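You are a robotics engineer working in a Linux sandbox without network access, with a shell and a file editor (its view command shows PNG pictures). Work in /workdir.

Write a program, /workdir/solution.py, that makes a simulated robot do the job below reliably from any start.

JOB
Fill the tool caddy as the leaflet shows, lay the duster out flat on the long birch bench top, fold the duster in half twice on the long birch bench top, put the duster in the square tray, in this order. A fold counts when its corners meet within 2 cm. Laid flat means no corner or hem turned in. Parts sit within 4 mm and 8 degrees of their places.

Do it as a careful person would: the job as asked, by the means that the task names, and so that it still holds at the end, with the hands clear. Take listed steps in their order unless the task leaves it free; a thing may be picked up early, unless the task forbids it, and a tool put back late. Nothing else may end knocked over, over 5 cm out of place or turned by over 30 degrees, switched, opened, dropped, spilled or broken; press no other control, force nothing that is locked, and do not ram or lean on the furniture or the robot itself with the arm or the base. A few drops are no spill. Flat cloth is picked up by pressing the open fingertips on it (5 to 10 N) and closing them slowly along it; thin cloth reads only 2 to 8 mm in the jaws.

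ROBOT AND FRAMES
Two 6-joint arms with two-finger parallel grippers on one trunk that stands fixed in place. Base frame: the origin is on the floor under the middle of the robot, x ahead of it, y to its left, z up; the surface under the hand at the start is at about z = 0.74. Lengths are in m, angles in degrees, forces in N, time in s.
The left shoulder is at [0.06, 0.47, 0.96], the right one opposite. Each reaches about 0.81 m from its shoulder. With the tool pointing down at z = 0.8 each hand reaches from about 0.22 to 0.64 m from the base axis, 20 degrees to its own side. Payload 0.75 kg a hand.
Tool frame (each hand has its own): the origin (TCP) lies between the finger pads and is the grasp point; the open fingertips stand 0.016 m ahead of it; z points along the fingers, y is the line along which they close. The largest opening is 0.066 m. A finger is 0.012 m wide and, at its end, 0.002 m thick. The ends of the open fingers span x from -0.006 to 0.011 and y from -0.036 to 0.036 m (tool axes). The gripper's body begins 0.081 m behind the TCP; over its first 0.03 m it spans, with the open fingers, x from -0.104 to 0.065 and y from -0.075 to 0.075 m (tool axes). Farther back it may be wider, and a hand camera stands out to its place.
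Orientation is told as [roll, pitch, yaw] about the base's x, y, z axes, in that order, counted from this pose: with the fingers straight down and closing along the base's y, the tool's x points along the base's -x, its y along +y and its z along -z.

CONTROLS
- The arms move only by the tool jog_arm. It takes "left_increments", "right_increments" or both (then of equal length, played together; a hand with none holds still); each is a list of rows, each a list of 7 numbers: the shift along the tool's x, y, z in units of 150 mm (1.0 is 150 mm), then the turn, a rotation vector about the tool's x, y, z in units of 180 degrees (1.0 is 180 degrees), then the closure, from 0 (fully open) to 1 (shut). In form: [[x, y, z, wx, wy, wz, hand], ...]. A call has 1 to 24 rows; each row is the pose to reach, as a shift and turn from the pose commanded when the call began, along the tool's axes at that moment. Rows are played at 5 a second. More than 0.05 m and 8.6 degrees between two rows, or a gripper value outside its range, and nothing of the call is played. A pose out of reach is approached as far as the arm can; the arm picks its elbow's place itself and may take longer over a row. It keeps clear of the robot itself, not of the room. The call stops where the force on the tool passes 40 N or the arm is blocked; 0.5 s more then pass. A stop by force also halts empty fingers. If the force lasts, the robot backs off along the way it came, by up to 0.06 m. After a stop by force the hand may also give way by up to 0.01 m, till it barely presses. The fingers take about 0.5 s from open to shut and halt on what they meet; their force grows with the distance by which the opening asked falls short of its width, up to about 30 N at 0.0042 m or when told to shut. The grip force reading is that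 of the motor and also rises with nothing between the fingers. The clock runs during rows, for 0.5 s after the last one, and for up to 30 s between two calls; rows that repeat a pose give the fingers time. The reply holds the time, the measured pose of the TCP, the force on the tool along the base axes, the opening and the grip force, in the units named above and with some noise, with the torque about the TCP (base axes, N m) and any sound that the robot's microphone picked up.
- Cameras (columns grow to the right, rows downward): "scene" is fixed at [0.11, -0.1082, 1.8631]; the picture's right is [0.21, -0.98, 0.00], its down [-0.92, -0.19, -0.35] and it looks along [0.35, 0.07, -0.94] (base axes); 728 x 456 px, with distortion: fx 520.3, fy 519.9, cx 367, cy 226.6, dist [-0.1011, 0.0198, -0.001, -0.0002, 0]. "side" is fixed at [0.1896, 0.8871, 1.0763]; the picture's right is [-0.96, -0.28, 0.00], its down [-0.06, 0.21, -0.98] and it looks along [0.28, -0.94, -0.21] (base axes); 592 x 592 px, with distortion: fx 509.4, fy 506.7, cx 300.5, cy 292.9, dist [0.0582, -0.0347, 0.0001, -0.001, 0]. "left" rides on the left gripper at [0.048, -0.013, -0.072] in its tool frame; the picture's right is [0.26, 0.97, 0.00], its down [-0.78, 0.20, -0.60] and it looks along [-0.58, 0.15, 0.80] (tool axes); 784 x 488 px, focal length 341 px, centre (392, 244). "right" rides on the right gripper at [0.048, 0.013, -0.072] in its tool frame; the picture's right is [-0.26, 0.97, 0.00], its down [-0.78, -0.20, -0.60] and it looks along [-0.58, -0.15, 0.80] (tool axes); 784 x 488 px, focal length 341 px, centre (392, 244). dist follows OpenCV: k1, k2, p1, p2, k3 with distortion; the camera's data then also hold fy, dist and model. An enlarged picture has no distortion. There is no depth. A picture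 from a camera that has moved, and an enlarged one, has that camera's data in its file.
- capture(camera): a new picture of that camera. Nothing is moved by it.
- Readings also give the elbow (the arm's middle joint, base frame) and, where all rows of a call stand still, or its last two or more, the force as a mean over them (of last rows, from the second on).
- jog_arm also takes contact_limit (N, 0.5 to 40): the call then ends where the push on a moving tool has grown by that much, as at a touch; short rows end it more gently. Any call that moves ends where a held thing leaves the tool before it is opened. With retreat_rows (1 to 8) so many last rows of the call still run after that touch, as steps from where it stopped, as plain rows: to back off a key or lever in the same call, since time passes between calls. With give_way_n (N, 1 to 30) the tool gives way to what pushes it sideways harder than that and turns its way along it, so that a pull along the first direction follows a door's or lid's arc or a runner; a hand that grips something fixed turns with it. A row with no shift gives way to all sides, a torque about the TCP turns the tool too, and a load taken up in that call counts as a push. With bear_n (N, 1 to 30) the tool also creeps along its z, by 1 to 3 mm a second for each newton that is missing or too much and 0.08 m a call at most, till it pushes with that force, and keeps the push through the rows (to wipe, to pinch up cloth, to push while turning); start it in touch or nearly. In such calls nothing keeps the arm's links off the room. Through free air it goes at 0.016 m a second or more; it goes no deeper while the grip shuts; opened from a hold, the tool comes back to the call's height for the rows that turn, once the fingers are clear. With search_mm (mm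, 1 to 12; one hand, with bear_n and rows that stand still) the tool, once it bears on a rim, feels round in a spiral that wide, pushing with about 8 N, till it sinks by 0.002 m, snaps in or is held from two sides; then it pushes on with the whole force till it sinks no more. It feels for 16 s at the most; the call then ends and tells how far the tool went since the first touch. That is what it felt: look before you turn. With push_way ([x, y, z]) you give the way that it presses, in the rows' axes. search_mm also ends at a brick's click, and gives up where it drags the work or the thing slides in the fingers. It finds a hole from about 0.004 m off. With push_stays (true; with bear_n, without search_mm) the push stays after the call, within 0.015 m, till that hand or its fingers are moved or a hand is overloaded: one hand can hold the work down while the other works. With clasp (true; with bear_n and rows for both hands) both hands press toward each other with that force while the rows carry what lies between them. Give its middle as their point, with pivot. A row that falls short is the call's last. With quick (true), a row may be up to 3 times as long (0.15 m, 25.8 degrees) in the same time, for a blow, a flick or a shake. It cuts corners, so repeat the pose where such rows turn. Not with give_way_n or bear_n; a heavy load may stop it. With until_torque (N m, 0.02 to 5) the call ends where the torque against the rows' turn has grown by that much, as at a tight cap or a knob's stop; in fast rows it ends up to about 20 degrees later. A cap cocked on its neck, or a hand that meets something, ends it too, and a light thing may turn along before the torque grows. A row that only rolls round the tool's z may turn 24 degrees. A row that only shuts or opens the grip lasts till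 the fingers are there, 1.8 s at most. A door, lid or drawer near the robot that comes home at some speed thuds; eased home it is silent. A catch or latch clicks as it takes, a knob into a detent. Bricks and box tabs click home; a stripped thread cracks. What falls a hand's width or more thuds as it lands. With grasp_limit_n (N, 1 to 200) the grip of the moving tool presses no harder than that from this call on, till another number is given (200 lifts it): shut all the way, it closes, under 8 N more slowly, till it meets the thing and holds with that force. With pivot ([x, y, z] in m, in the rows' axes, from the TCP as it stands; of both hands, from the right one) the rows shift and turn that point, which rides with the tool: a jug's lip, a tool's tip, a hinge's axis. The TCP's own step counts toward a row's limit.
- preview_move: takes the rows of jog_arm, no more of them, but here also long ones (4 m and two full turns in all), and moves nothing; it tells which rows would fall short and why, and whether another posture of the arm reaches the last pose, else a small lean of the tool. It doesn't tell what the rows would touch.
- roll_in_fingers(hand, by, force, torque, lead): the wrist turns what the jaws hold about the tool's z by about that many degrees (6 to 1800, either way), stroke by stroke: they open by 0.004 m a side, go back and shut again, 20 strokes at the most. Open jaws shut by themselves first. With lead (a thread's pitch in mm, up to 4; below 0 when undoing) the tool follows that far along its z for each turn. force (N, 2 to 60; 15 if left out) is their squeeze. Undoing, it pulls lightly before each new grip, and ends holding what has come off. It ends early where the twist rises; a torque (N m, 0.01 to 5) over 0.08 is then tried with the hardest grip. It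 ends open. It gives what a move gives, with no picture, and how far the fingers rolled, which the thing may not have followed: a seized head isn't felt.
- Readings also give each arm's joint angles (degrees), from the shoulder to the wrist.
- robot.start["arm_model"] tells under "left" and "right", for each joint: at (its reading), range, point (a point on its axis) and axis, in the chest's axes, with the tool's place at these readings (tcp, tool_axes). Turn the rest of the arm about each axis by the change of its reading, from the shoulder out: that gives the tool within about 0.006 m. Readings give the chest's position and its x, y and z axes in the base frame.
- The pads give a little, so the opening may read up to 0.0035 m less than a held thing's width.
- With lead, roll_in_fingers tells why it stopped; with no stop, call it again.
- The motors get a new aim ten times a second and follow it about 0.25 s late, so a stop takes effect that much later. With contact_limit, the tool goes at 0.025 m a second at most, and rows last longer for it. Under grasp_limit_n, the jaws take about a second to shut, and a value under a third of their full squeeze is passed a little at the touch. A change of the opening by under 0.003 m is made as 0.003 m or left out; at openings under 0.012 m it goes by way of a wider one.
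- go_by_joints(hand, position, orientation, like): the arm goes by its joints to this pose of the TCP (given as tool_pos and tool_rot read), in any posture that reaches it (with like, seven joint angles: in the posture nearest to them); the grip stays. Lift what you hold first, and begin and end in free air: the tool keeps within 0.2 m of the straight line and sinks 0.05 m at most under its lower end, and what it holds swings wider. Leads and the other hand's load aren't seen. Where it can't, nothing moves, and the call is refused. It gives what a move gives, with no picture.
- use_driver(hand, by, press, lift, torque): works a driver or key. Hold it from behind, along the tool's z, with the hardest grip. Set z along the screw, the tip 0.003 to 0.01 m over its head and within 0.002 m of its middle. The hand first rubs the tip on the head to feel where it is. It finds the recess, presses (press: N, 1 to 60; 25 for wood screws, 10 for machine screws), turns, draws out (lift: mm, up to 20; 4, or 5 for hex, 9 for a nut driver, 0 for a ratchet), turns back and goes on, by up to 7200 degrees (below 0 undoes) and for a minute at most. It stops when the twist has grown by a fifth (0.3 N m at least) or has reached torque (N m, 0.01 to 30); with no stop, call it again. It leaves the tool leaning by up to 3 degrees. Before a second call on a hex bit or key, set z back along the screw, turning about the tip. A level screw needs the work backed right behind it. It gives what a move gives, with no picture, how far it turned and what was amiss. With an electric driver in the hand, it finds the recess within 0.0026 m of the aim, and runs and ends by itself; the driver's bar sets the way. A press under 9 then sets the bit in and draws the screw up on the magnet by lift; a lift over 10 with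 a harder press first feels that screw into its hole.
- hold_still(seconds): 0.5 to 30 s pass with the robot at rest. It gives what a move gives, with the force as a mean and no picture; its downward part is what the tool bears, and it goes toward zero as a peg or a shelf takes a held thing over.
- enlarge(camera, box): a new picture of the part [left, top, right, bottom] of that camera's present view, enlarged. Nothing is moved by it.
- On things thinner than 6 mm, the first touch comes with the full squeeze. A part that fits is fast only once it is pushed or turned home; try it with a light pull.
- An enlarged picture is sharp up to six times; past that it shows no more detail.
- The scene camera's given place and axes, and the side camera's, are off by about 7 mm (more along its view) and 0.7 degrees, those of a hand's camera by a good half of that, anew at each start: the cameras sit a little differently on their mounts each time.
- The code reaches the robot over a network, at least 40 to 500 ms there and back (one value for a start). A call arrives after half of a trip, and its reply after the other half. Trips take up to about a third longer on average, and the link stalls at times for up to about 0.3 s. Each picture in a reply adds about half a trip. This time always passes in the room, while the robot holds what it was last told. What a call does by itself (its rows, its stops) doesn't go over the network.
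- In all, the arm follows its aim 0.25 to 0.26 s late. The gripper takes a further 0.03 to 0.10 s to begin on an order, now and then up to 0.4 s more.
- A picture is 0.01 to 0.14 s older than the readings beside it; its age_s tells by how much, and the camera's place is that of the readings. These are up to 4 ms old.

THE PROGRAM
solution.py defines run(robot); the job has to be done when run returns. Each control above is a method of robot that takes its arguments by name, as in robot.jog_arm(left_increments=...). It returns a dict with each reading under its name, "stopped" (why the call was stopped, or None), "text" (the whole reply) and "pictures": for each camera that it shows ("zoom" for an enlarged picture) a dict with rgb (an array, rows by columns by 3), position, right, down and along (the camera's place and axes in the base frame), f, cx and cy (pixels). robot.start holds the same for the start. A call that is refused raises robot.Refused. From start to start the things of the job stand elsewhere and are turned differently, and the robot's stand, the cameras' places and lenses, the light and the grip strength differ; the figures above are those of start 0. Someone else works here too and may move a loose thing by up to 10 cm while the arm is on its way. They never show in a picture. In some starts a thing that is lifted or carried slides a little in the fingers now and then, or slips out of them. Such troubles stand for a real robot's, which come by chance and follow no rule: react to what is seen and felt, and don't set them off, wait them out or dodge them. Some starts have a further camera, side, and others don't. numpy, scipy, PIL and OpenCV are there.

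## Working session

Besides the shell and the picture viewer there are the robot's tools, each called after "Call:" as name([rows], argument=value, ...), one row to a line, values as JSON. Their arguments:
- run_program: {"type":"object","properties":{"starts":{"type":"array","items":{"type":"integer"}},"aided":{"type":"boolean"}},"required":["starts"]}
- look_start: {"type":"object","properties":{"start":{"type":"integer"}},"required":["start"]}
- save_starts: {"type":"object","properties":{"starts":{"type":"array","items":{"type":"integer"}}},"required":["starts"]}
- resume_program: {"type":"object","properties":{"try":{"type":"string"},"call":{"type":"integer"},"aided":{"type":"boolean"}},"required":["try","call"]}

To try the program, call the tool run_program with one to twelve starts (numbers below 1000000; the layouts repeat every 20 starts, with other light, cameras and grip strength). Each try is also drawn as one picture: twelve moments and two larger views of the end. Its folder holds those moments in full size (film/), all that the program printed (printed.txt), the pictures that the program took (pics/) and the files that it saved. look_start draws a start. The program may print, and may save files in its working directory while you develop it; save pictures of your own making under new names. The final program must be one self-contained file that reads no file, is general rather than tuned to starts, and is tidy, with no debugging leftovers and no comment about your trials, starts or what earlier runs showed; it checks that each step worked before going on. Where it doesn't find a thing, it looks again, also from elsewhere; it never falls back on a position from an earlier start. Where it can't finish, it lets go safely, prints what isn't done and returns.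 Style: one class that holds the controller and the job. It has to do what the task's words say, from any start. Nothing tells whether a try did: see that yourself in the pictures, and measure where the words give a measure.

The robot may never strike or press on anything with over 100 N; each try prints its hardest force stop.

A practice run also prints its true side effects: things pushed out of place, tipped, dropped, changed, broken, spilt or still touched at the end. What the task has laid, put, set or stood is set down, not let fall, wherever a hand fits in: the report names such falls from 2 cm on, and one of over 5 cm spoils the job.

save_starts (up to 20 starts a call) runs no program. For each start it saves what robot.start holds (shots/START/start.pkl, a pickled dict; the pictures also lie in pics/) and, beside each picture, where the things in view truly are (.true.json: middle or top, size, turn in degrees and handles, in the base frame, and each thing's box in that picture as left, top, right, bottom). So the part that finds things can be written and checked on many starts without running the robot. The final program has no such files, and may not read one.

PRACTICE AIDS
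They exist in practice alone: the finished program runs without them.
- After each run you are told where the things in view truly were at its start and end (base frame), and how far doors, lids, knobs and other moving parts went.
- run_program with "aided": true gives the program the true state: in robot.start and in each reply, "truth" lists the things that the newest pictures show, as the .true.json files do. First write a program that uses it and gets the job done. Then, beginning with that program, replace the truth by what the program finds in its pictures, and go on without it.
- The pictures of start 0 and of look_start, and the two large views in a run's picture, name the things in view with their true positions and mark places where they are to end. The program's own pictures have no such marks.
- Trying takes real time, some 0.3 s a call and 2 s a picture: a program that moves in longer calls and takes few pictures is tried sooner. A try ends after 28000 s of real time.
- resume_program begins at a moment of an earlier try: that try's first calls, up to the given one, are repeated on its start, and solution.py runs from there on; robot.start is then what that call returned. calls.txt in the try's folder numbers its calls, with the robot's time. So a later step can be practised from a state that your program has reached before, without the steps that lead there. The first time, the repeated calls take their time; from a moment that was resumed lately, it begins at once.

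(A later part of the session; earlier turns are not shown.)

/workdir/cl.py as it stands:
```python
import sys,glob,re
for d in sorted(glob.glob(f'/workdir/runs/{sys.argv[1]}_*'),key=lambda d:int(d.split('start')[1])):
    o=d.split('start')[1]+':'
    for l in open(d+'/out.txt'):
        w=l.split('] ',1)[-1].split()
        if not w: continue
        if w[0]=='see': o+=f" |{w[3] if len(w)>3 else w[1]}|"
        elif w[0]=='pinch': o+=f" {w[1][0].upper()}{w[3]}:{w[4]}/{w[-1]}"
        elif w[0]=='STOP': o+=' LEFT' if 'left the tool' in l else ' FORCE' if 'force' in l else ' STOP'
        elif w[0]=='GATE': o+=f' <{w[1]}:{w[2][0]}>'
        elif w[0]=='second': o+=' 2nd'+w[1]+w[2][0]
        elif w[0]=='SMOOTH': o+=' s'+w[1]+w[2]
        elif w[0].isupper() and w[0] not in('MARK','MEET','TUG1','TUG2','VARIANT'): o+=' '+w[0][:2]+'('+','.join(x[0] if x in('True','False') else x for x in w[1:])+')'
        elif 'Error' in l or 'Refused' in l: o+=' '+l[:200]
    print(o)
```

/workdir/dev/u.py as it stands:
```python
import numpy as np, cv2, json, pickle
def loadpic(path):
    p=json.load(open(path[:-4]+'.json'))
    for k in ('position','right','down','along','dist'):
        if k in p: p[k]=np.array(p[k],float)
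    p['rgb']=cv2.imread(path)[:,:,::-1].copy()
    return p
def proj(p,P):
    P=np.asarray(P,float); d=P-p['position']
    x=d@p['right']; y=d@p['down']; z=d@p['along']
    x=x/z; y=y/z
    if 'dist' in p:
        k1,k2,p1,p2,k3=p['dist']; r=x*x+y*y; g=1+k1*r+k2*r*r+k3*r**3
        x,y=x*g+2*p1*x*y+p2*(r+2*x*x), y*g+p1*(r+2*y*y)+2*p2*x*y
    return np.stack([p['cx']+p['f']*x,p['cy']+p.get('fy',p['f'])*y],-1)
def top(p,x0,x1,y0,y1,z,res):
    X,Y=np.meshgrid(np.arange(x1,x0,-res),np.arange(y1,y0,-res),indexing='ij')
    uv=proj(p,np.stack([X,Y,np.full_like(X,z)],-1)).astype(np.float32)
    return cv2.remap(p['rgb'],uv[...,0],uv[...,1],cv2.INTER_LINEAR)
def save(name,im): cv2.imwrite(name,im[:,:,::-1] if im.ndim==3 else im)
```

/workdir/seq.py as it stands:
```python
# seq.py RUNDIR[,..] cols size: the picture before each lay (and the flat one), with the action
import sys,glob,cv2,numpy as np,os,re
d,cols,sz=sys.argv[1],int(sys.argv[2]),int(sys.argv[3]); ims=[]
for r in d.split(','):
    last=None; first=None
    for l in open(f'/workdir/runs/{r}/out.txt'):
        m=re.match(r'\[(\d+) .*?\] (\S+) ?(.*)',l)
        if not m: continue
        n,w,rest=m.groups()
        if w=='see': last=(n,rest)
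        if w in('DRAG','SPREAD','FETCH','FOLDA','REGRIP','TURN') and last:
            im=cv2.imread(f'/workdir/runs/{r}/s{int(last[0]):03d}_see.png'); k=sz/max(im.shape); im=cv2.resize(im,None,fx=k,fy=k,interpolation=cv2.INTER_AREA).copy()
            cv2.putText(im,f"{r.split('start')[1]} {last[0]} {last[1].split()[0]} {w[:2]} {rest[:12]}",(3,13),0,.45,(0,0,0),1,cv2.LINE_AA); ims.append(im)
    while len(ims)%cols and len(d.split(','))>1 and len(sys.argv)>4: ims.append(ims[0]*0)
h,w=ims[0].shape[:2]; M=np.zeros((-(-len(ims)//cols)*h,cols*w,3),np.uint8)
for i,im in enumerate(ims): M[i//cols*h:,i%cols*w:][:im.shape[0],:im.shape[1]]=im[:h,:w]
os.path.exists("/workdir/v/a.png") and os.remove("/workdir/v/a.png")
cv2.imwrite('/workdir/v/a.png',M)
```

```bash
cd /workdir && cat parts/20_camera.py; cat dev/exp.py; cat solution.py
```

```text
    # ---- Cameras and calibration ----

    def view(self, camera, picture):
        """A picture together with the calibrated pose of its camera."""
        left, _, right = np.linalg.svd(np.c_[picture["right"], picture["down"], picture["along"]])
        view = Record(camera=camera, rgb=picture["rgb"], shades=shades(picture["rgb"]) - self.casts[camera],
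                      blurred={},
                      given=frame(picture["position"], left @ right), bend=picture.get("dist"),
                      focal=np.array([picture["f"], picture.get("fy", picture["f"])]),
                      centre=np.array([picture["cx"], picture["cy"]]),
                      joints=self.read_joints(camera) if camera in HANDS else None)
        if camera in HANDS:
            view.on_tool = np.linalg.inv(self.forward(camera, view.joints)) @ view.given
        view.pose = self.camera_pose(view)
        return view

    def camera_pose(self, view):
        mount = nudge(self.mounts[view.camera])
        if view.camera in HANDS:
            tool = self.forward(view.camera, view.joints + self.offsets[view.camera])
            return tool @ view.on_tool @ mount
        given = (self.scene or view).given
        return given @ mount @ np.linalg.inv(given) @ view.given

    def look(self, hand):
        return self.view(hand, self.call("capture", camera=hand)["pictures"][hand])

    def look_down(self, low, high):
        """An enlarged scene picture of the bench between two corners."""
        corners = [(x, y, z) for x in (low[0], high[0]) for y in (low[1], high[1])
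                   for z in (BENCH, BENCH + 0.09)]
        size = self.scene.rgb.shape[1::-1]
        pixels = np.clip(project(self.scene, corners, self.camera_pose(self.scene)), 0, size)
        box = np.r_[pixels.min(0), pixels.max(0)].astype(int).tolist()
        return self.view("scene", self.call("enlarge", camera="scene", box=box)["pictures"]["zoom"])

    def search_caddy(self, view, low, high, yaws, leeway):
        """Seek the pattern of rings and dark holes on the level of the caddy's top.

        Tells how well it matches, the caddy's pose, and where each ring was seen.
        """
        cell = 0.0015
        grid = ground(low, high, CADDY_TOP, cell)
        plan = sample(view.shades, project(view, grid))
        plan = np.where(np.isnan(plan), np.float32([*WOOD, 5.0]), plan)
        dark = cv2.filter2D(plan[..., 2], -1, annulus(0.020, 0.024, cell) - annulus(0, 0.009, cell))
        marks = {name: 0.15 * np.clip(dark, 0, 0.8) for name in HOLES}
        for name, (radius, tint) in RINGS.items():
            tinted = plan[..., :2] @ np.float32(np.array(tint) / np.dot(tint, tint))
            ridge = annulus(radius - 0.0015, radius + 0.0015, cell)
            sides = (annulus(radius + 0.004, radius + 0.007, cell), annulus(0, radius - 0.004, cell))
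            marks[name] = marks[name] + np.minimum(*[cv2.filter2D(tinted, -1, ridge - side)
                                                     for side in sides]).clip(0, 0.3)
        width = 2 * round(leeway / cell) + 1
        spread = {name: cv2.dilate(mark, np.ones((width, width))) + 0.1 * mark
                  for name, mark in marks.items()}
        best = (-1.0, None)
        for yaw in yaws:
            steps = {name: np.round(turn([0, 0, yaw])[:2, :2] @ hole / cell).astype(int)
                     for name, hole in HOLES.items()}
            total = sum(np.roll(spread[name], -step, (0, 1)) for name, step in steps.items())
            if total.max() > best[0]:
                middle = np.unravel_index(total.argmax(), total.shape)
                best = (total.max(), frame(grid[middle], turn([0, 0, yaw])))
        seen = {}
        for name in RINGS:
            near = length(grid - self.hole(name, best[1])) < 1.5 * leeway + 0.002
            if near.any() and marks[name][near].max() > 0.15:
                seen[name] = grid[near][marks[name][near].argmax()]
        return best[0], best[1], seen

    def hole(self, name, caddy=None):
        return carry(self.caddy if caddy is None else caddy, (*HOLES[name], 0))

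    def fit_rings(self, view, rough=None, doubt=(0.03, 0.1)):
        """Where the caddy's rings say that the camera is; None if too little of them shows."""
        spokes = np.tile(circle(36), (len(RINGS), 1)) @ self.caddy[:3, :3].T
        points = np.concatenate([self.hole(name) + radius * spokes[:36]
                                 for name, (radius, _) in RINGS.items()])
        tints = np.repeat([tint for _, tint in RINGS.values()], 36, 0)
        rows = np.arange(len(points))
        change = np.zeros(6)
        if rough:
            middles = np.array([self.hole(name) for name in rough])
            pixels = project(view, list(rough.values()))
            change = least_squares(lambda six: np.r_[
                (project(view, middles, view.pose @ nudge(six)) - pixels).ravel(),
                six[:3] / 0.008, six[3:] / 0.05], change, loss="soft_l1", f_scale=2).x
        for span in (0.005, 0.004, 0.003, 0.003):
            pose = view.pose @ nudge(change)
            radii = np.r_[np.linspace(-span, span, 25), span + 0.0005, span + 0.001]
            pixels = project(view, points[:, None] + radii[:, None] * spokes[:, None], pose)
            colours = sample(view.shades, pixels)[..., :2]
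            wood = colours[:, 24:].mean(1)
            colours = np.nan_to_num(colours[:, :25] - wood[:, None])
            share = (colours * tints[:, None]).sum(-1) / (tints ** 2).sum(-1)[:, None]
            peak = share.max(1)
            ridge = np.clip(share - 0.5 * peak[:, None], 0, None)
            stray = length(colours[rows, share.argmax(1)] - peak[:, None] * tints)
            good = ((peak > 0.25) & (stray < 0.35 * peak + 0.05) & (ridge[:, 0] + ridge[:, -1] == 0)
                    & (length(wood - WOOD) < 0.33) & (length(np.ptp(pixels, axis=1)) > 3))
            if good.sum() < (24 if doubt[0] > 0.01 else 9):
                return None
            found = (ridge[good, :, None] * pixels[good, :25]).sum(1) / ridge[good].sum(1)[:, None]
            along = (project(view, points + 0.001 * np.cross(UP, spokes), pose)
                     - project(view, points, pose))[good]
            across = unit(along[:, ::-1] * [-1, 1])
            fit = least_squares(lambda six: np.r_[
                ((project(view, points[good], view.pose @ nudge(six)) - found) * across).sum(1),
                0.3 * six / np.repeat(doubt, 3)], change, loss="soft_l1", f_scale=0.3)
            change = fit.x
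        if np.median(np.abs(fit.fun)) > 0.6:
            return None
        return Record(view=view, rings=good.reshape(len(RINGS), -1).sum(1),
                      pose=np.linalg.inv(self.caddy) @ view.pose @ nudge(change),
                      spread=0.09 * np.linalg.inv(fit.jac.T @ fit.jac))

    def adjust(self):
        """Fit joint offsets, camera mounts and the caddy's place to all sightings of its rings."""
        play = np.diag(np.repeat([0.0007, 0.002], 3) ** 2)
        weights = [np.linalg.cholesky(np.linalg.inv(
            seen.spread + play * (1 if seen.view.camera in HANDS else 0.01))).T
            for seen in self.sightings]
        doubt = np.r_[np.tile(DEGREE * np.array([1.2, 1.2, 1.2, 3, 3, 3]), 2),
                      np.tile(np.repeat([0.003, 0.005], 3), 2),
                      [0.006, 0.006, 0.01, 0.01, 0.01, 0.01], [1, 1, 1]]

        def misses(values):
            self.offsets = dict(zip(HANDS, values[:12].reshape(2, 6)))
            self.mounts = dict(zip(HANDS + ("scene",), values[12:30].reshape(3, 6)))
            self.caddy = frame(at_height(values[30:], CADDY_TOP), turn(values[32] * UP))
            return np.concatenate([values / doubt] + [
                weight @ difference(self.caddy @ seen.pose, self.camera_pose(seen.view))
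                for seen, weight in zip(self.sightings, weights)])

        values = np.concatenate([*self.offsets.values(), *self.mounts.values(),
                                 self.caddy[:2, 3], [heading(self.caddy[:, 0])]])
        fit = least_squares(misses, values, loss="soft_l1", f_scale=2, x_scale=np.minimum(doubt, 0.02),
                            ftol=1e-4)
        return misses(fit.x)[len(doubt):].reshape(-1, 6)

    def find_caddy(self):
        """Find the caddy in the scene camera's picture, and tell what was seen of its rings."""
        low, high = (0.2, -0.6), (0.72, 0.6)
        for _ in range(3):
            view = self.look_down(low, high)
            _, caddy, _ = self.search_caddy(view, low, high, np.arange(0, 360, 4) * DEGREE, 0.002)
            near = caddy[:2, 3] - 0.12, caddy[:2, 3] + 0.12
            view = self.look_down(*near)
            _, self.caddy, rough = self.search_caddy(
                view, *near, heading(caddy[:, 0]) + np.arange(-6, 7) * DEGREE, 0.002)
            seen = self.fit_rings(view, rough)
            if seen and (seen.rings > 8).sum() >= 3:
                return seen
        raise RuntimeError("the caddy was not found")

    def follow_caddy(self):
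        """Look whether the caddy still stands where it did, and find it anew if not; tells if it had moved."""
        before, seated = self.caddy, list(filter(self.seated, PARTS))
        seen = self.fit_rings(self.look_down(before[:2, 3] - 0.12, before[:2, 3] + 0.12), doubt=(0.02, 0.02))
        if not seen or (seen.rings > 8).sum() < 3:
            seen = self.find_caddy()
        caddy, eye = seen.view.pose @ np.linalg.inv(seen.pose), seen.view.pose[:3, 3]
        sight = caddy[:3, 3] - eye
        caddy = frame(eye + sight * (CADDY_TOP - eye[2]) / sight[2], turn(heading(caddy[:, 0]) * UP))
        moved = max(length(self.hole(name, caddy) - self.hole(name, before)) for name in HOLES)
        self.say('caddy', round(moved * 1000, 1), seen.rings)
        self.caddy = caddy if moved > 0.003 else before
        if moved > 0.003:
            self.parts.update({name: self.seat(name) for name in seated})
            self.find_board()
        return moved > 0.003

    def balance(self, view):
        """Take the colour cast out of a camera's pictures, going by the grey board."""
        points = carry(self.board, ground(-0.45 * BOARD, 0.45 * BOARD, 0, 0.005))
        colours = sample(view.shades, project(view, points)).reshape(-1, 3)
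        grey = colours[(length(colours[:, :2] - GREY) < 0.2) & (colours[:, 2] > 4.5), :2]
        if len(grey) > 100:
            self.casts[view.camera][:2] += np.median(grey, 0) - GREY

    def find_rectangle(self, view, low, high, size, height, yaws):
        """The pose of a grey or bluish rectangle on the wooden bench; None if there is none."""
        cell = 0.0025
        grid = ground(low, high, height, cell)
        colours = sample(view.shades, project(view, grid))
        bluish = colours[..., 1] - colours[..., 0]
        bluish = np.nan_to_num(np.clip((bluish - np.nanpercentile(bluish, 35) - 0.25) / 0.1, -1, 1))
        offsets = np.moveaxis(np.mgrid[-85:86, -85:86], 0, -1) * cell
        best = (0.9, None)
        for yaw in yaws:
            out = (np.abs(offsets @ turn(yaw * UP)[:2, :2]) - size[:2] / 2).max(-1)
            inner, outer = (out < 0) & (out > -0.012), (out > 0) & (out < 0.012)
            scores = cv2.filter2D(bluish, -1, np.float32(inner / inner.sum() - outer / outer.sum()),
                                  borderType=cv2.BORDER_CONSTANT)
            if scores.max() > best[0]:
                best = (scores.max(), frame(grid.reshape(-1, 3)[scores.argmax()], turn(yaw * UP)))
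        return best[1]

    def find_board(self):
        low, high = self.caddy[:2, 3] - 0.33, self.caddy[:2, 3] + (0.2, 0.33)
        for _ in range(3):
            view = self.look_down(low, high)
            self.board = self.find_rectangle(view, low, high, BOARD - 0.01, BOARD_TOP,
                                             heading(self.caddy[:, 0]) + np.arange(-12, 13) * DEGREE)
            if self.board is not None:
                return self.balance(view)
        raise RuntimeError("the caddy's board was not found")

    def find_tray(self):
        low, high = (0.15, -0.85), (0.75, self.board[1, 3] - 0.15)
        self.park(*HANDS)
        for _ in range(3):
            tray = self.find_rectangle(self.look_down(low, high), low, high, TRAY, BENCH + 0.02,
                                       np.arange(-45, 45, 1.5) * DEGREE)
            if tray is not None:
                self.tray = tray
            if self.tray is not None:  # The duster may hide a tray that was seen before.
                return self.choose_ground()
        raise RuntimeError("the tray was not found")

    def viewpoint(self, hand, target, axes, distance):
        """The tool pose with these axes from which its camera sees a target above the fingers."""
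        sight = unit(np.array([-0.27, -0.12 * SIDE[hand], 0.95]))
        return frame(target - axes @ (distance * sight + HAND_CAMERA), axes)

    def calibration_poses(self, hand, count):
        """Poses that see the caddy steeply from within reach and differ as much as they can."""
        middle = self.caddy[:3, 3]
        poses = [self.viewpoint(hand, middle, pointing(*DEGREE * np.array(angles)), distance)
                 for *angles, distance in product(SIDE[hand] * np.arange(-40, 121, 20),
                                                  range(-9, 45, 6), (-18, 0, 18), (0.21, 0.25, 0.3))]
        poses = [pose for pose in poses if pose[2, 3] > 0.895 and self.slack(hand, pose) > 0.03
                 and carry(pose, (-0.12, 0, -0.11))[0] < middle[0] + 0.16]
        slants = np.arccos([unit(carry(pose, HAND_CAMERA) - middle)[2] for pose in poses])
        poses = [pose for pose, slant in zip(poses, slants)
                 if slant < max(40 * DEGREE, slants.min() + 14 * DEGREE)]
        joints = np.array([self.inverse(hand, pose) for pose in poses]) * [2, 2, 1, 2, 2, 0.7]
        chosen = [length(joints - joints.mean(0)).argmin()]
        while len(chosen) < min(count, len(poses)):
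            chosen.append(length(joints[:, None] - joints[chosen]).min(1).argmax())
        chosen[1:7] = sorted(chosen[1:7], key=lambda index: joints[index, 5])
        return [poses[index] for index in chosen]

    def calibrate(self, hand):
        """Learn the arm's joint offsets and its camera's mount by looking at the caddy."""
        count = 0
        for pose in self.calibration_poses(hand, 16):
            self.move({hand: self.route(hand, pose, 0.9)})
            view = self.look(hand)
            seen = self.fit_rings(view) if count > 2 else None
            if not seen:
                middle = self.caddy[:2, 3]
                yaws = heading(self.caddy[:, 0]) + np.arange(-12, 13, 2) * DEGREE
                *_, rough = self.search_caddy(view, middle - 0.16, middle + 0.16, yaws, 0.005)
                seen = self.fit_rings(view, rough) if len(rough) >= 3 else None
            if seen and (seen.rings > 8).sum() >= 3:
                self.sightings.append(seen)
                self.adjust()
                count += 1
< truncated lines 261-262 >
...          self.balance(view)
            if count == 7:
                break
        if count < 3:
            raise RuntimeError(f"the {hand} hand's camera did not see the caddy")

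    def prepare(self):
        """Calibrate arms and cameras on the caddy, once more if it was moved meanwhile."""
        for left in (2, 1, 0):
            self.park(*HANDS)
            self.sightings = [self.find_caddy()]
            self.adjust()
            self.find_board()
            try:
                for hand in HANDS:
                    self.calibrate(hand)
                    self.park(hand)
            except RuntimeError:
                if not left:
                    raise
                continue
            if not self.follow_caddy():
                break
        self.find_board()
        self.find_tray()
import sys,time,pickle,traceback
from job import *
import job
np.set_printoptions(precision=1,suppress=True,linewidth=200)
class Exp(Job):
    """experiment wrapper: logs calls, keeps truth"""
    shut=1; squeeze=25
    def __init__(s,robot,resume=None,closure=None):
        s.n=0; s.t0=time.time(); s.log=[]; s.truth={}; s.views=[]; s.note(robot.start)
        if resume is None:
            super().__init__(robot); s.sidepic=robot.start['pictures'].get('side'); return
        s.robot=robot; s.state=robot.start; s.restore(resume); s.sightings=[]; s.views=[None]
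        if not hasattr(s,'sidepic'): s.sidepic=pickle.load(open(f"/workdir/shots/{resume.split('start')[1].split('/')[0]}/start.pkl",'rb'))['pictures']['side']
        s.smoothed=[]; s.pleats={}; s.released=getattr(s,'released',[]); s.misses=0; s.choose_ground()
        if 'left_tool_pos' not in s.state: s.call('hold_still',seconds=.5)
        for h in HANDS:
            s.lead[h]=np.zeros(6); s.lead[h][1:3]=s.strain(h); s.closure[h]=1. if s.opening(h)<.012 else 1-s.opening(h)/FULL_OPENING
    def note(s,r):
        if r.get('truth'):
            s.all=r['truth']
            for t in r['truth']: s.truth[t['name']]=t
    def call(s,control,**kw):
        r=super().call(control,**kw); s.n+=1; s.note(r)
        s.log.append((control,kw,{k:v for k,v in r.items() if k not in('pictures','text')}))
        if r.get('stopped') and 'contact_limit' not in kw: s.say('STOP',r['stopped'])
        return r
    def view(s,camera,picture):
        v=super().view(camera,picture)
        s.views.append((s.n,{k:x for k,x in vars(v).items() if k not in('rgb','shades','blurred')},getattr(s,'all',None),s.state.get(camera+'_gripper_width'))); return v
    def say(s,*a):
        with open('out.txt','a') as f: print(f"[{s.n} {s.state['clock']:.0f}s {time.time()-s.t0:.0f}r]",*a,file=f)
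    def keep(s):
        return {k:v for k,v in vars(s).items() if k not in('robot','state','log','views','n','t0','truth','all','sightings')}
    def mark(s,name):
        pickle.dump((s.n,s.keep()),open(name+'.pkl','wb')); s.say('MARK',name)
    def restore(s,path):
        n,d=pickle.load(open(path,'rb')); vars(s).update(d); s.n=n
    def dump(s): pickle.dump((s.log,s.views,s.keep()),open('log.pkl','wb'))
    def prep(s): s.prepare()
    def go(s,f):
        try: f(s)
        except Exception as e: s.say(" < ".join(f"{f.name}:{f.lineno}" for f in traceback.extract_tb(e.__traceback__)[::-1][:7]),repr(e)); print('EXC',repr(e)[:150])
        s.dump()
    def prepare(s):
        super().prepare()
        c=np.array(s.truth['tool caddy']['centre']); s.tc=frame(at_height(c,CADDY_TOP))
        s.fix=s.caddy@np.linalg.inv(s.tc); s.choose_ground()
        s.say('cal',len(s.sightings),s.fix[:3,3]*1000,*[np.degrees(s.offsets[h]) for h in HANDS]); s.mark('cal')
    def check(s,tag,plan):
        ts=[t for t in s.all if any(k in t['name'] for k in('tube','dropper','punch'))]
        P=s.pose(plan.hand)@plan.held; mid=carry(P,s.shapes[plan.name].height/2*UP); t=min(ts,key=lambda t:length(np.array(t['centre'])-mid))
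        hole=np.array(s.truth['tool caddy']['centre'])+turn(np.radians(s.truth['tool caddy']['yaw']+90)*UP)@[*HOLES[plan.name],0]; hole[2]=.759
        e=mid-plan.goal[:3,3]; tr=np.array(t['centre'])-hole
        s.say(tag,'foot',(P[:3,3]-plan.goal[:3,3])*1000,'est-true',(e-tr)*1000,'tilt',round(np.degrees(np.arccos(P[2,2])),1),t['tilt'],'yaw',t['yaw'],'F',s.state[plan.hand+'_wrist_force'])
    def survey(s):
        old=dict(s.parts); super().survey()
        T=parts_of(s.all,s.fix); s.say('survey',*[f"{n[:3]}:"+('LOST' if n not in s.parts else 'IN' if s.seated(n) else ('lie' if s.parts[n][2,2]<.7 else '')+(f"{length(carry(s.parts[n],.034*UP)-carry(T[n],.034*UP))*1000:.0f}" if n in T else '?')) for n in PARTS],s.truth['tool caddy']['centre'],s.truth['tool caddy']['yaw'])
    def pinched(s,p):
        d=length(s.corners()-p.point); s.say('pinch',p.hand,'corner',d.argmin(),round(d.min()*1000),'lean',f'{np.degrees(np.arccos(-p.pose[2,2])):.0f}/{np.degrees(wrapped(p.yaw-p.along)):.0f}','w',round(s.opening(p.hand)*1000,1))
    def corners(s): return carry(s.fix,s.truth['duster']['own_corners'])
    def see_cloth(s,*a):
        c=super().see_cloth(*a); s.draw(c.view,'held' if s.pleats else 'see',c,a[0] if a and a[0] is not None else ()); return c
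    def snap(s,tag=''):
        m=carry(s.fix,s.truth['duster']['centre']) if not s.pleats else at_height(s.fingertip(list(s.pleats)[0]),BENCH)+[.04,.06,0]; v=s.look_down(m[:2]-.22,m[:2]+.22); s.draw(v,tag,None,m)
    def draw(s,v,tag,c=None,mid=()):
        m=s.origin; lo,hi=m[:2]-(.04,.36),m[:2]+(.40,.03)
        if len(mid): lo,hi=mid[:2]-(.22,.195),mid[:2]+(.22,.195)
        g=ground(lo,hi,BENCH+.003,.001)[::-1,::-1]
        t=np.ascontiguousarray(np.nan_to_num(sample(v.rgb.astype(np.float32),project(v,g))).astype(np.uint8))
        px=lambda p:(int((g[0,0,1]-p[1])*1000),int((g[0,0,0]-p[0])*1000))
        if c:
            for q in c.tips: cv2.line(t,px(q.point),px(q.point+.016*q.inward),(0,0,255),1); cv2.putText(t,f'{q.angle:.0f}/{q.trust*10:.0f}',px(q.point-.012*q.inward),0,.45,(0,0,255),1)
        msg=[tag,c and round(c.share,2)]
        if 'duster' in s.truth:
            d=s.truth['duster']
            for i,p in enumerate(s.corners()): cv2.circle(t,px(p),2,(255,0,0),-1); cv2.putText(t,str(i),px(p-[.004,.004,0]),0,.5,(255,0,0),1)
            msg+=['open',d['lies_open'],'top',d['top_z'],((s.corners()-m)*[1000,-1000,1000]).round().astype(int).tolist()]
        if c: msg+=['quad',((c.corners-m)[:,:2]*[1000,-1000]).round().astype(int).tolist(),'sides',(c.sides*1000).round().astype(int),'gaps',(c.gaps*1000).round().astype(int)]
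        cv2.imwrite(f's{s.n:03d}_{tag}.png',t[:,:,::-1]); s.say(*msg)
    def hand(s,h,tag=''):
        v=s.look(h); c=project(v,s.fingertip(h)).astype(int); im=v.rgb[max(0,c[1]-110):c[1]+150,max(0,c[0]-130):c[0]+130]
        cv2.imwrite(f's{s.n:03d}_{h[0]}{tag}.png',im[:,:,::-1])
    def tails(s,tag=''):
        C=s.corners(); s.say(tag,*[f"{h[0]} tip {((s.fingertip(h)-s.origin)*[1000,-1000,1000]).round()} corner {((C[length(C-s.fingertip(h)).argmin()]-s.fingertip(h))*[1000,-1000,1000]).round()}" for h in s.pleats])
    def variant(s):
        n=int(open('/workdir/v/n').read()); open('/workdir/v/n','w').write(str(n+1)); s.say('VARIANT',n); return n
    def rep(s,h,tag=''): s.say(tag,h,s.fingertip(h)*1000,'F',s.state[h+'_wrist_force'],'w',s.opening(h),s.state[h+'_finger_force'],s.state['stopped'])
    def side(s,tag=''):
        p=s.sidepic
        if p is None or not getattr(s,'sides',False): return
        from u import proj
        c=s.caddy[:3,3]; uv=proj(p,np.array([[x,c[1]-y,z] for x in (c[0]-.27,c[0]+.12) for y in (.28,.4) for z in (.73,1.17)]))
        box=np.clip(np.r_[uv.min(0),uv.max(0)],0,591).astype(int).tolist()
        r=s.robot.enlarge(camera='side',box=box); s.note(r); z=r['pictures']['zoom']['rgb']; s.n+=1; s.views.append(None)
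        if 'duster' in s.truth: s.say('side',tag,((s.corners()-s.origin)*[1000,-1000,1000]).round().astype(int).tolist())
        k=440/max(z.shape); cv2.imwrite(f's{s.n:03d}_side_{tag}.png',cv2.resize(z,None,fx=k,fy=k,interpolation=cv2.INTER_AREA)[:,:,::-1])
COL=['black','blue','red','yellow']
def parts_of(ts,fix=np.eye(4)):
    out={}; tubes=[t for t in ts if t['name']=='parts tube']
    if len(tubes)<4: tubes=[]
    for n,t in list(zip([c+' tube' for c in COL],tubes))+[(n,t) for t in ts for n in('dropper','punch') if n in t['name']]:
        R=turn([0,0,np.radians(t['yaw'])])
        if t['tilt']>45: R=np.array([[0,1,0],[0,0,-1],[-1,0,0.]])
        out[n]=fix@frame(np.array(t['centre'])-R[:,2]*t['size'][2]/2,R)
    return out
def closeup(s,q,tag,size=.045):
    """scene close-up round a point, with true corners"""
    v=s.look_down(q[:2]-size-.01,q[:2]+size+.01); cell=size*2/225
    g=ground(q[:2]-size,q[:2]+size,BENCH+.003,cell)[::-1,::-1]
    t=np.ascontiguousarray(np.nan_to_num(sample(v.rgb.astype(np.float32),project(v,g))).astype(np.uint8))[:225,:225].copy()
    for i,p in enumerate(s.corners()):
        px=(int((g[0,0,1]-p[1])/cell),int((g[0,0,0]-p[0])/cell)); cv2.circle(t,px,2,(255,0,0),-1); cv2.putText(t,f'{i} z{(p[2]-BENCH)*1000:.0f}',px,0,.45,(255,0,0),1)
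    cv2.imwrite(f's{s.n:03d}_c{tag}.png',t[:,:,::-1]); s.say('closeup',tag,((s.corners()-s.origin)*[1000,-1000,1000]).round().astype(int).tolist(),s.truth['duster']['lies_open'])
Exp.closeup=closeup
def meet(s,tag=''):
    C=s.corners(); D=length(C[:,None]-C)*1000
    s.say('MEET',tag,*[f'{a}{b}:{D[a,b]:.0f}' for a in range(4) for b in range(a) if D[a,b]<120],'open',s.truth['duster']['lies_open'],((C-s.origin)*[1000,-1000,1000]).round().astype(int).tolist())
Exp.meet=meet
def auto(robot,*pats):
    """the Exp resumed from the mark whose clock matches"""
    import glob,re
    for pat in pats:
        for f in sorted(glob.glob(f'/workdir/runs/{pat}/out.txt')):
            for m in re.finditer(r'\[(\d+) (\d+)s \d+r\] MARK (\w+)',open(f).read()):
                if abs(int(m[2])-robot.start['clock'])<2.5: return Exp(robot,f.replace('out.txt',m[3]+'.pkl'))
    raise RuntimeError('no mark')
def peek(s,h,q,yaws,tag):
    """hand-camera close-ups of a point from several headings"""
    for yaw in yaws:
        for lean in (0,-15,15,-30,30):
            A=pointing(np.radians(yaw),np.radians(lean)); P=frame(at_height(q,BENCH+.05)+.045*at_height(A[:,0],0),A)
            if s.slack(h,P)>0: break
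        else: continue
        s.closure[h]=0.; s.move({h:s.route(h,P,.86)})
        v=s.look(h); c=project(v,at_height(q,BENCH+.005)); box=np.clip(np.r_[c-95,c+95],0,[783,487,783,487]).astype(int).tolist()
        z=s.view(h,s.call('enlarge',camera=h,box=box)['pictures']['zoom']); im=z.rgb.copy()
        for i,p in enumerate(s.corners()):
            px=tuple(project(z,p).astype(int).tolist())
            if max(map(abs,px))<2000: cv2.circle(im,px,4,(255,0,0),-1); cv2.putText(im,str(i),px,0,1,(255,0,0),2)
        cv2.imwrite(f's{s.n:03d}_peek{tag}{yaw}.png',im[:,:,::-1])
    s.meet(tag)
Exp.peek=peek

def detail(s,c,tag):
    half=np.ptp(c.outline,axis=0)[:2]/2+.02; v=s.look_down(c.middle[:2]-half,c.middle[:2]+half)
    pickle.dump((tag,{k:x for k,x in vars(v).items() if k not in('shades','blurred')},{k:x for k,x in vars(c).items() if k not in('view','inside','light')},s.corners()),open(f'd{s.n:03d}_{tag}.pkl','wb'))
Exp.detail=detail

def shifts(s,tag,C0,way):
    d=(s.corners()-C0)*1000; b=d[C0[:,2].argmin()]; o=np.argsort(C0[:,2]); s.say('SH',tag,b.round().astype(int),'rel on',((d-b)@way)[o].round().astype(int),'x',((d-b)@np.cross(UP,way))[o].round().astype(int),'w',round(s.opening('right')*1000,1),s.state['right_finger_force'])
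Exp.shifts=shifts
import sys; sys.path.insert(0,'/workdir/dev')
from exp import *
class Late(Exception): pass
class X(Exp):
    def find_tray(s):
        if time.time()-s.t0>2750 and not s.folding: raise Late()
        return super().find_tray()
    folding=False
    def flatten(s):
        s.folding=False; c=super().flatten(); s.folding=time.time()-s.t0<2800; return c
    def meet(s,tag=''):
        if tag=='flat':
            C=s.corners(); near=np.argsort(C[:,0])[:2]; far=np.argsort(C[:,0])[2:]
            s.order=[far[C[far,1].argmax()],near[C[near,1].argmax()],near[C[near,1].argmin()],far[C[far,1].argmin()]]
        Exp.meet(s,tag)
    def tails(s,tag=''):
        super().tails(tag); s.see_cloth()
    def tug(s,point,shift,along,width,back):
        hands=sorted(HANDS,key=lambda h:length(point-s.links[h].shoulder))
        plan=next(filter(None,(s.plan_pinch(h,Grip(point,width,l),along,either_way=True) for l in (0,30) for h in hands)),None)
        if plan and s.pinch(plan,again=False):
            h=plan.hand; p=s.fingertip(h); s.meet('tugheld'); path=[p+shift+.004*UP]
            if shift@back>.004: path=[p+shift+.02*back+.025*UP,p+shift+.008*back+.012*UP,p+shift]
            s.lead_cloth({h:path},.01); s.trim(h,FINGERTIP*UP,p+shift,.0015,3); s.say('tugged',(s.fingertip(h)-p)*1000); s.meet('tugmoved')
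        s.let_go(); s.misses=0
        return bool(plan)
    def fold_away(s,cloth):
        super().fold_away(cloth); c=s.see_cloth()
        if not s.is_strip(c,.015): return
        s.meet('pre1'); s.detail(c,'pre1')
        for k in range(2):
            for own,other,t,b in((3,2,1,0),(2,3,2,3)):
                C=s.corners()[s.order]; e=at_height(C[t]-C[b],0)
                if not .007<length(e)<.04: continue
                inward=unit(c.corners[other]-c.corners[own]); back=unit(c.corners[3-own]-c.corners[own]); w=(.028,.036)[s.v%2]
                ok=s.tug(at_height(C[t],BENCH)+.038*back+.038*inward,-e,heading(inward),w,back)
                if ok:
                    s.smooth(c.corners[own]+.056*back+.036*inward,-back); s.smooth(c.corners[own]+.038*back+.038*inward,-unit(back+inward))
                c=s.see_cloth(); D=s.corners()[s.order]; s.say('TUG1',own,w,ok,e*1000,'->',(D[t]-D[b])*1000,'bottom',(D[b]-C[b])*1000); s.detail(c,'tug1')
    def fold_across(s,cloth):
        super().fold_across(cloth); c=s.see_cloth()
        if not s.is_packet(c,.015): return
        s.meet('pre2'); s.detail(c,'pre2')
        C=s.corners()[s.order]; e=at_height(C[2:].mean(0)-C[:2].mean(0),0)-[.002,.002,0]
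        if .007<length(e)<.035:
            onward=unit(c.corners[3]-c.corners[2]); inward=np.cross(UP,onward); w=(.028,.04)[s.v//2%2]
            ok=s.tug(at_height(C[3],BENCH)-.04*onward+.045*inward,-e,heading(inward),w,-onward)
            if ok: s.smooth(c.corners[3]-.06*onward+.045*inward,onward); s.smooth(c.corners[3]-.04*onward+.04*inward,unit(onward-inward))
            c=s.see_cloth(); D=s.corners()[s.order]; s.say('TUG2',w,ok,e*1000,'moved',((D-C)*1000).round().astype(int).tolist())
    def is_strip(s,c,l): return super().is_strip(c,max(l,.004))
    def is_packet(s,c,l): return super().is_packet(c,max(l,.004))
def main(s):
    s.v=s.variant(); s.prepare(); s.fill_caddy(); s.mark('caddy')
    while True:
        try: s.do_duster()
        except RuntimeError as e: s.say('TROUBLE',repr(e)); s.let_go()
        except Late: return
        s.released=[]; s.dump()
def run(robot): X(robot).go(main)
```

```bash
cd /workdir && ls runs | tail -30; ls dev; cat dev/cl.py dev/lays.py dev/seq.py dev/off.py; python dev/cl.py 071
```

```text
064_start0
065_start0
066_start0
067_start0
068_start0
069_start0
070_start100
070_start101
070_start102
070_start103
070_start105
070_start106
070_start107
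070_start108
070_start109
070_start113
070_start114
070_start116
071_start120
071_start121
071_start122
071_start123
071_start124
071_start127
071_start128
071_start130
071_start131
071_start132
071_start135
071_start138
__pycache__
base.py
exp.py
job.py
kin.py
lays.py
mock.py
off.py
offc.py
parts_022
parts_025
parts_034
parts_047
parts_069
parts_070
pnp.py
u.py
# offline: the cloth as seen before each lay of a run
from off import *
import re,os
def lays(run):
    views,keep,log=runviews(run); k=int(run.split('start')[1])%20; j=fake(k)
    byn={}
    for v in views: byn[v.n]=v
    last=None; mark=None
    for l in open(f'/workdir/runs/{run}/out.txt'):
        m=re.match(r'\[(\d+) .*?\] (\S+) ?(.*)',l)
        if not m: continue
        n,w,rest=m.groups()
        if w=='see': last=int(n)
        if w=='MARK' and rest.startswith('it'): mark=rest
        if w in('DRAG','SPREAD','FETCH','TURN') and last:
            vars(j).update(pickle.load(open(f'/workdir/runs/{run}/{mark}.pkl','rb'))[1])
            v=byn[last]; j.look_down=lambda a,b,v=v:v; j.park=lambda *a:None; j.pleats={}; j.say=lambda *a:None
            c=Job.see_cloth(j); C=carry(j.fix,[t for t in v.truth if t['name']=='duster'][0]['own_corners'])
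            yield last,w+' '+rest,j,c,C
# offline helpers
import sys; sys.path.insert(0,'/workdir/dev')
import json,glob,pickle,time,warnings
from job import *
from u import loadpic,save
np.set_printoptions(precision=1,suppress=True,linewidth=200)
def fake(k):
    st=pickle.load(open(f'/workdir/shots/{k}/start.pkl','rb'))
    return Job(Record(start=st,Refused=ValueError))
def truth(k): return json.load(open(f'/workdir/shots/{k}/pics/000_scene.true.json'))['things']
def thing(ts,name): return [t for t in ts if t['name']==name][0]
def runviews(run):
    """views of a run as Records (calibrated poses as they were), with truth"""
    log,views,keep=pickle.load(open(f'/workdir/runs/{run}/log.pkl','rb')); out=[]
    fs=[f for f in sorted(glob.glob(f'/workdir/runs/{run}/pics/*.png'),key=lambda f:int(f.split('/')[-1].split('_')[0])) if '/000_' not in f]
    vs=views[1:]; fs=fs[len(fs)-len(vs):]
    for e,f in zip(vs,fs):
        if e is None: continue
        n,d,tr,w=e
        v=Record(**d); v.rgb=cv2.imread(f)[:,:,::-1].copy(); v.shades=shades(v.rgb); v.n=n; v.blurred={}; v.truth=tr; v.width=w; v.file=f; out.append(v)
    return out,keep,logcat: dev/cl.py: No such file or directory
cat: dev/seq.py: No such file or directory
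python3.13: can't open file '/workdir/dev/cl.py': [Errno 2] No such file or directory
```

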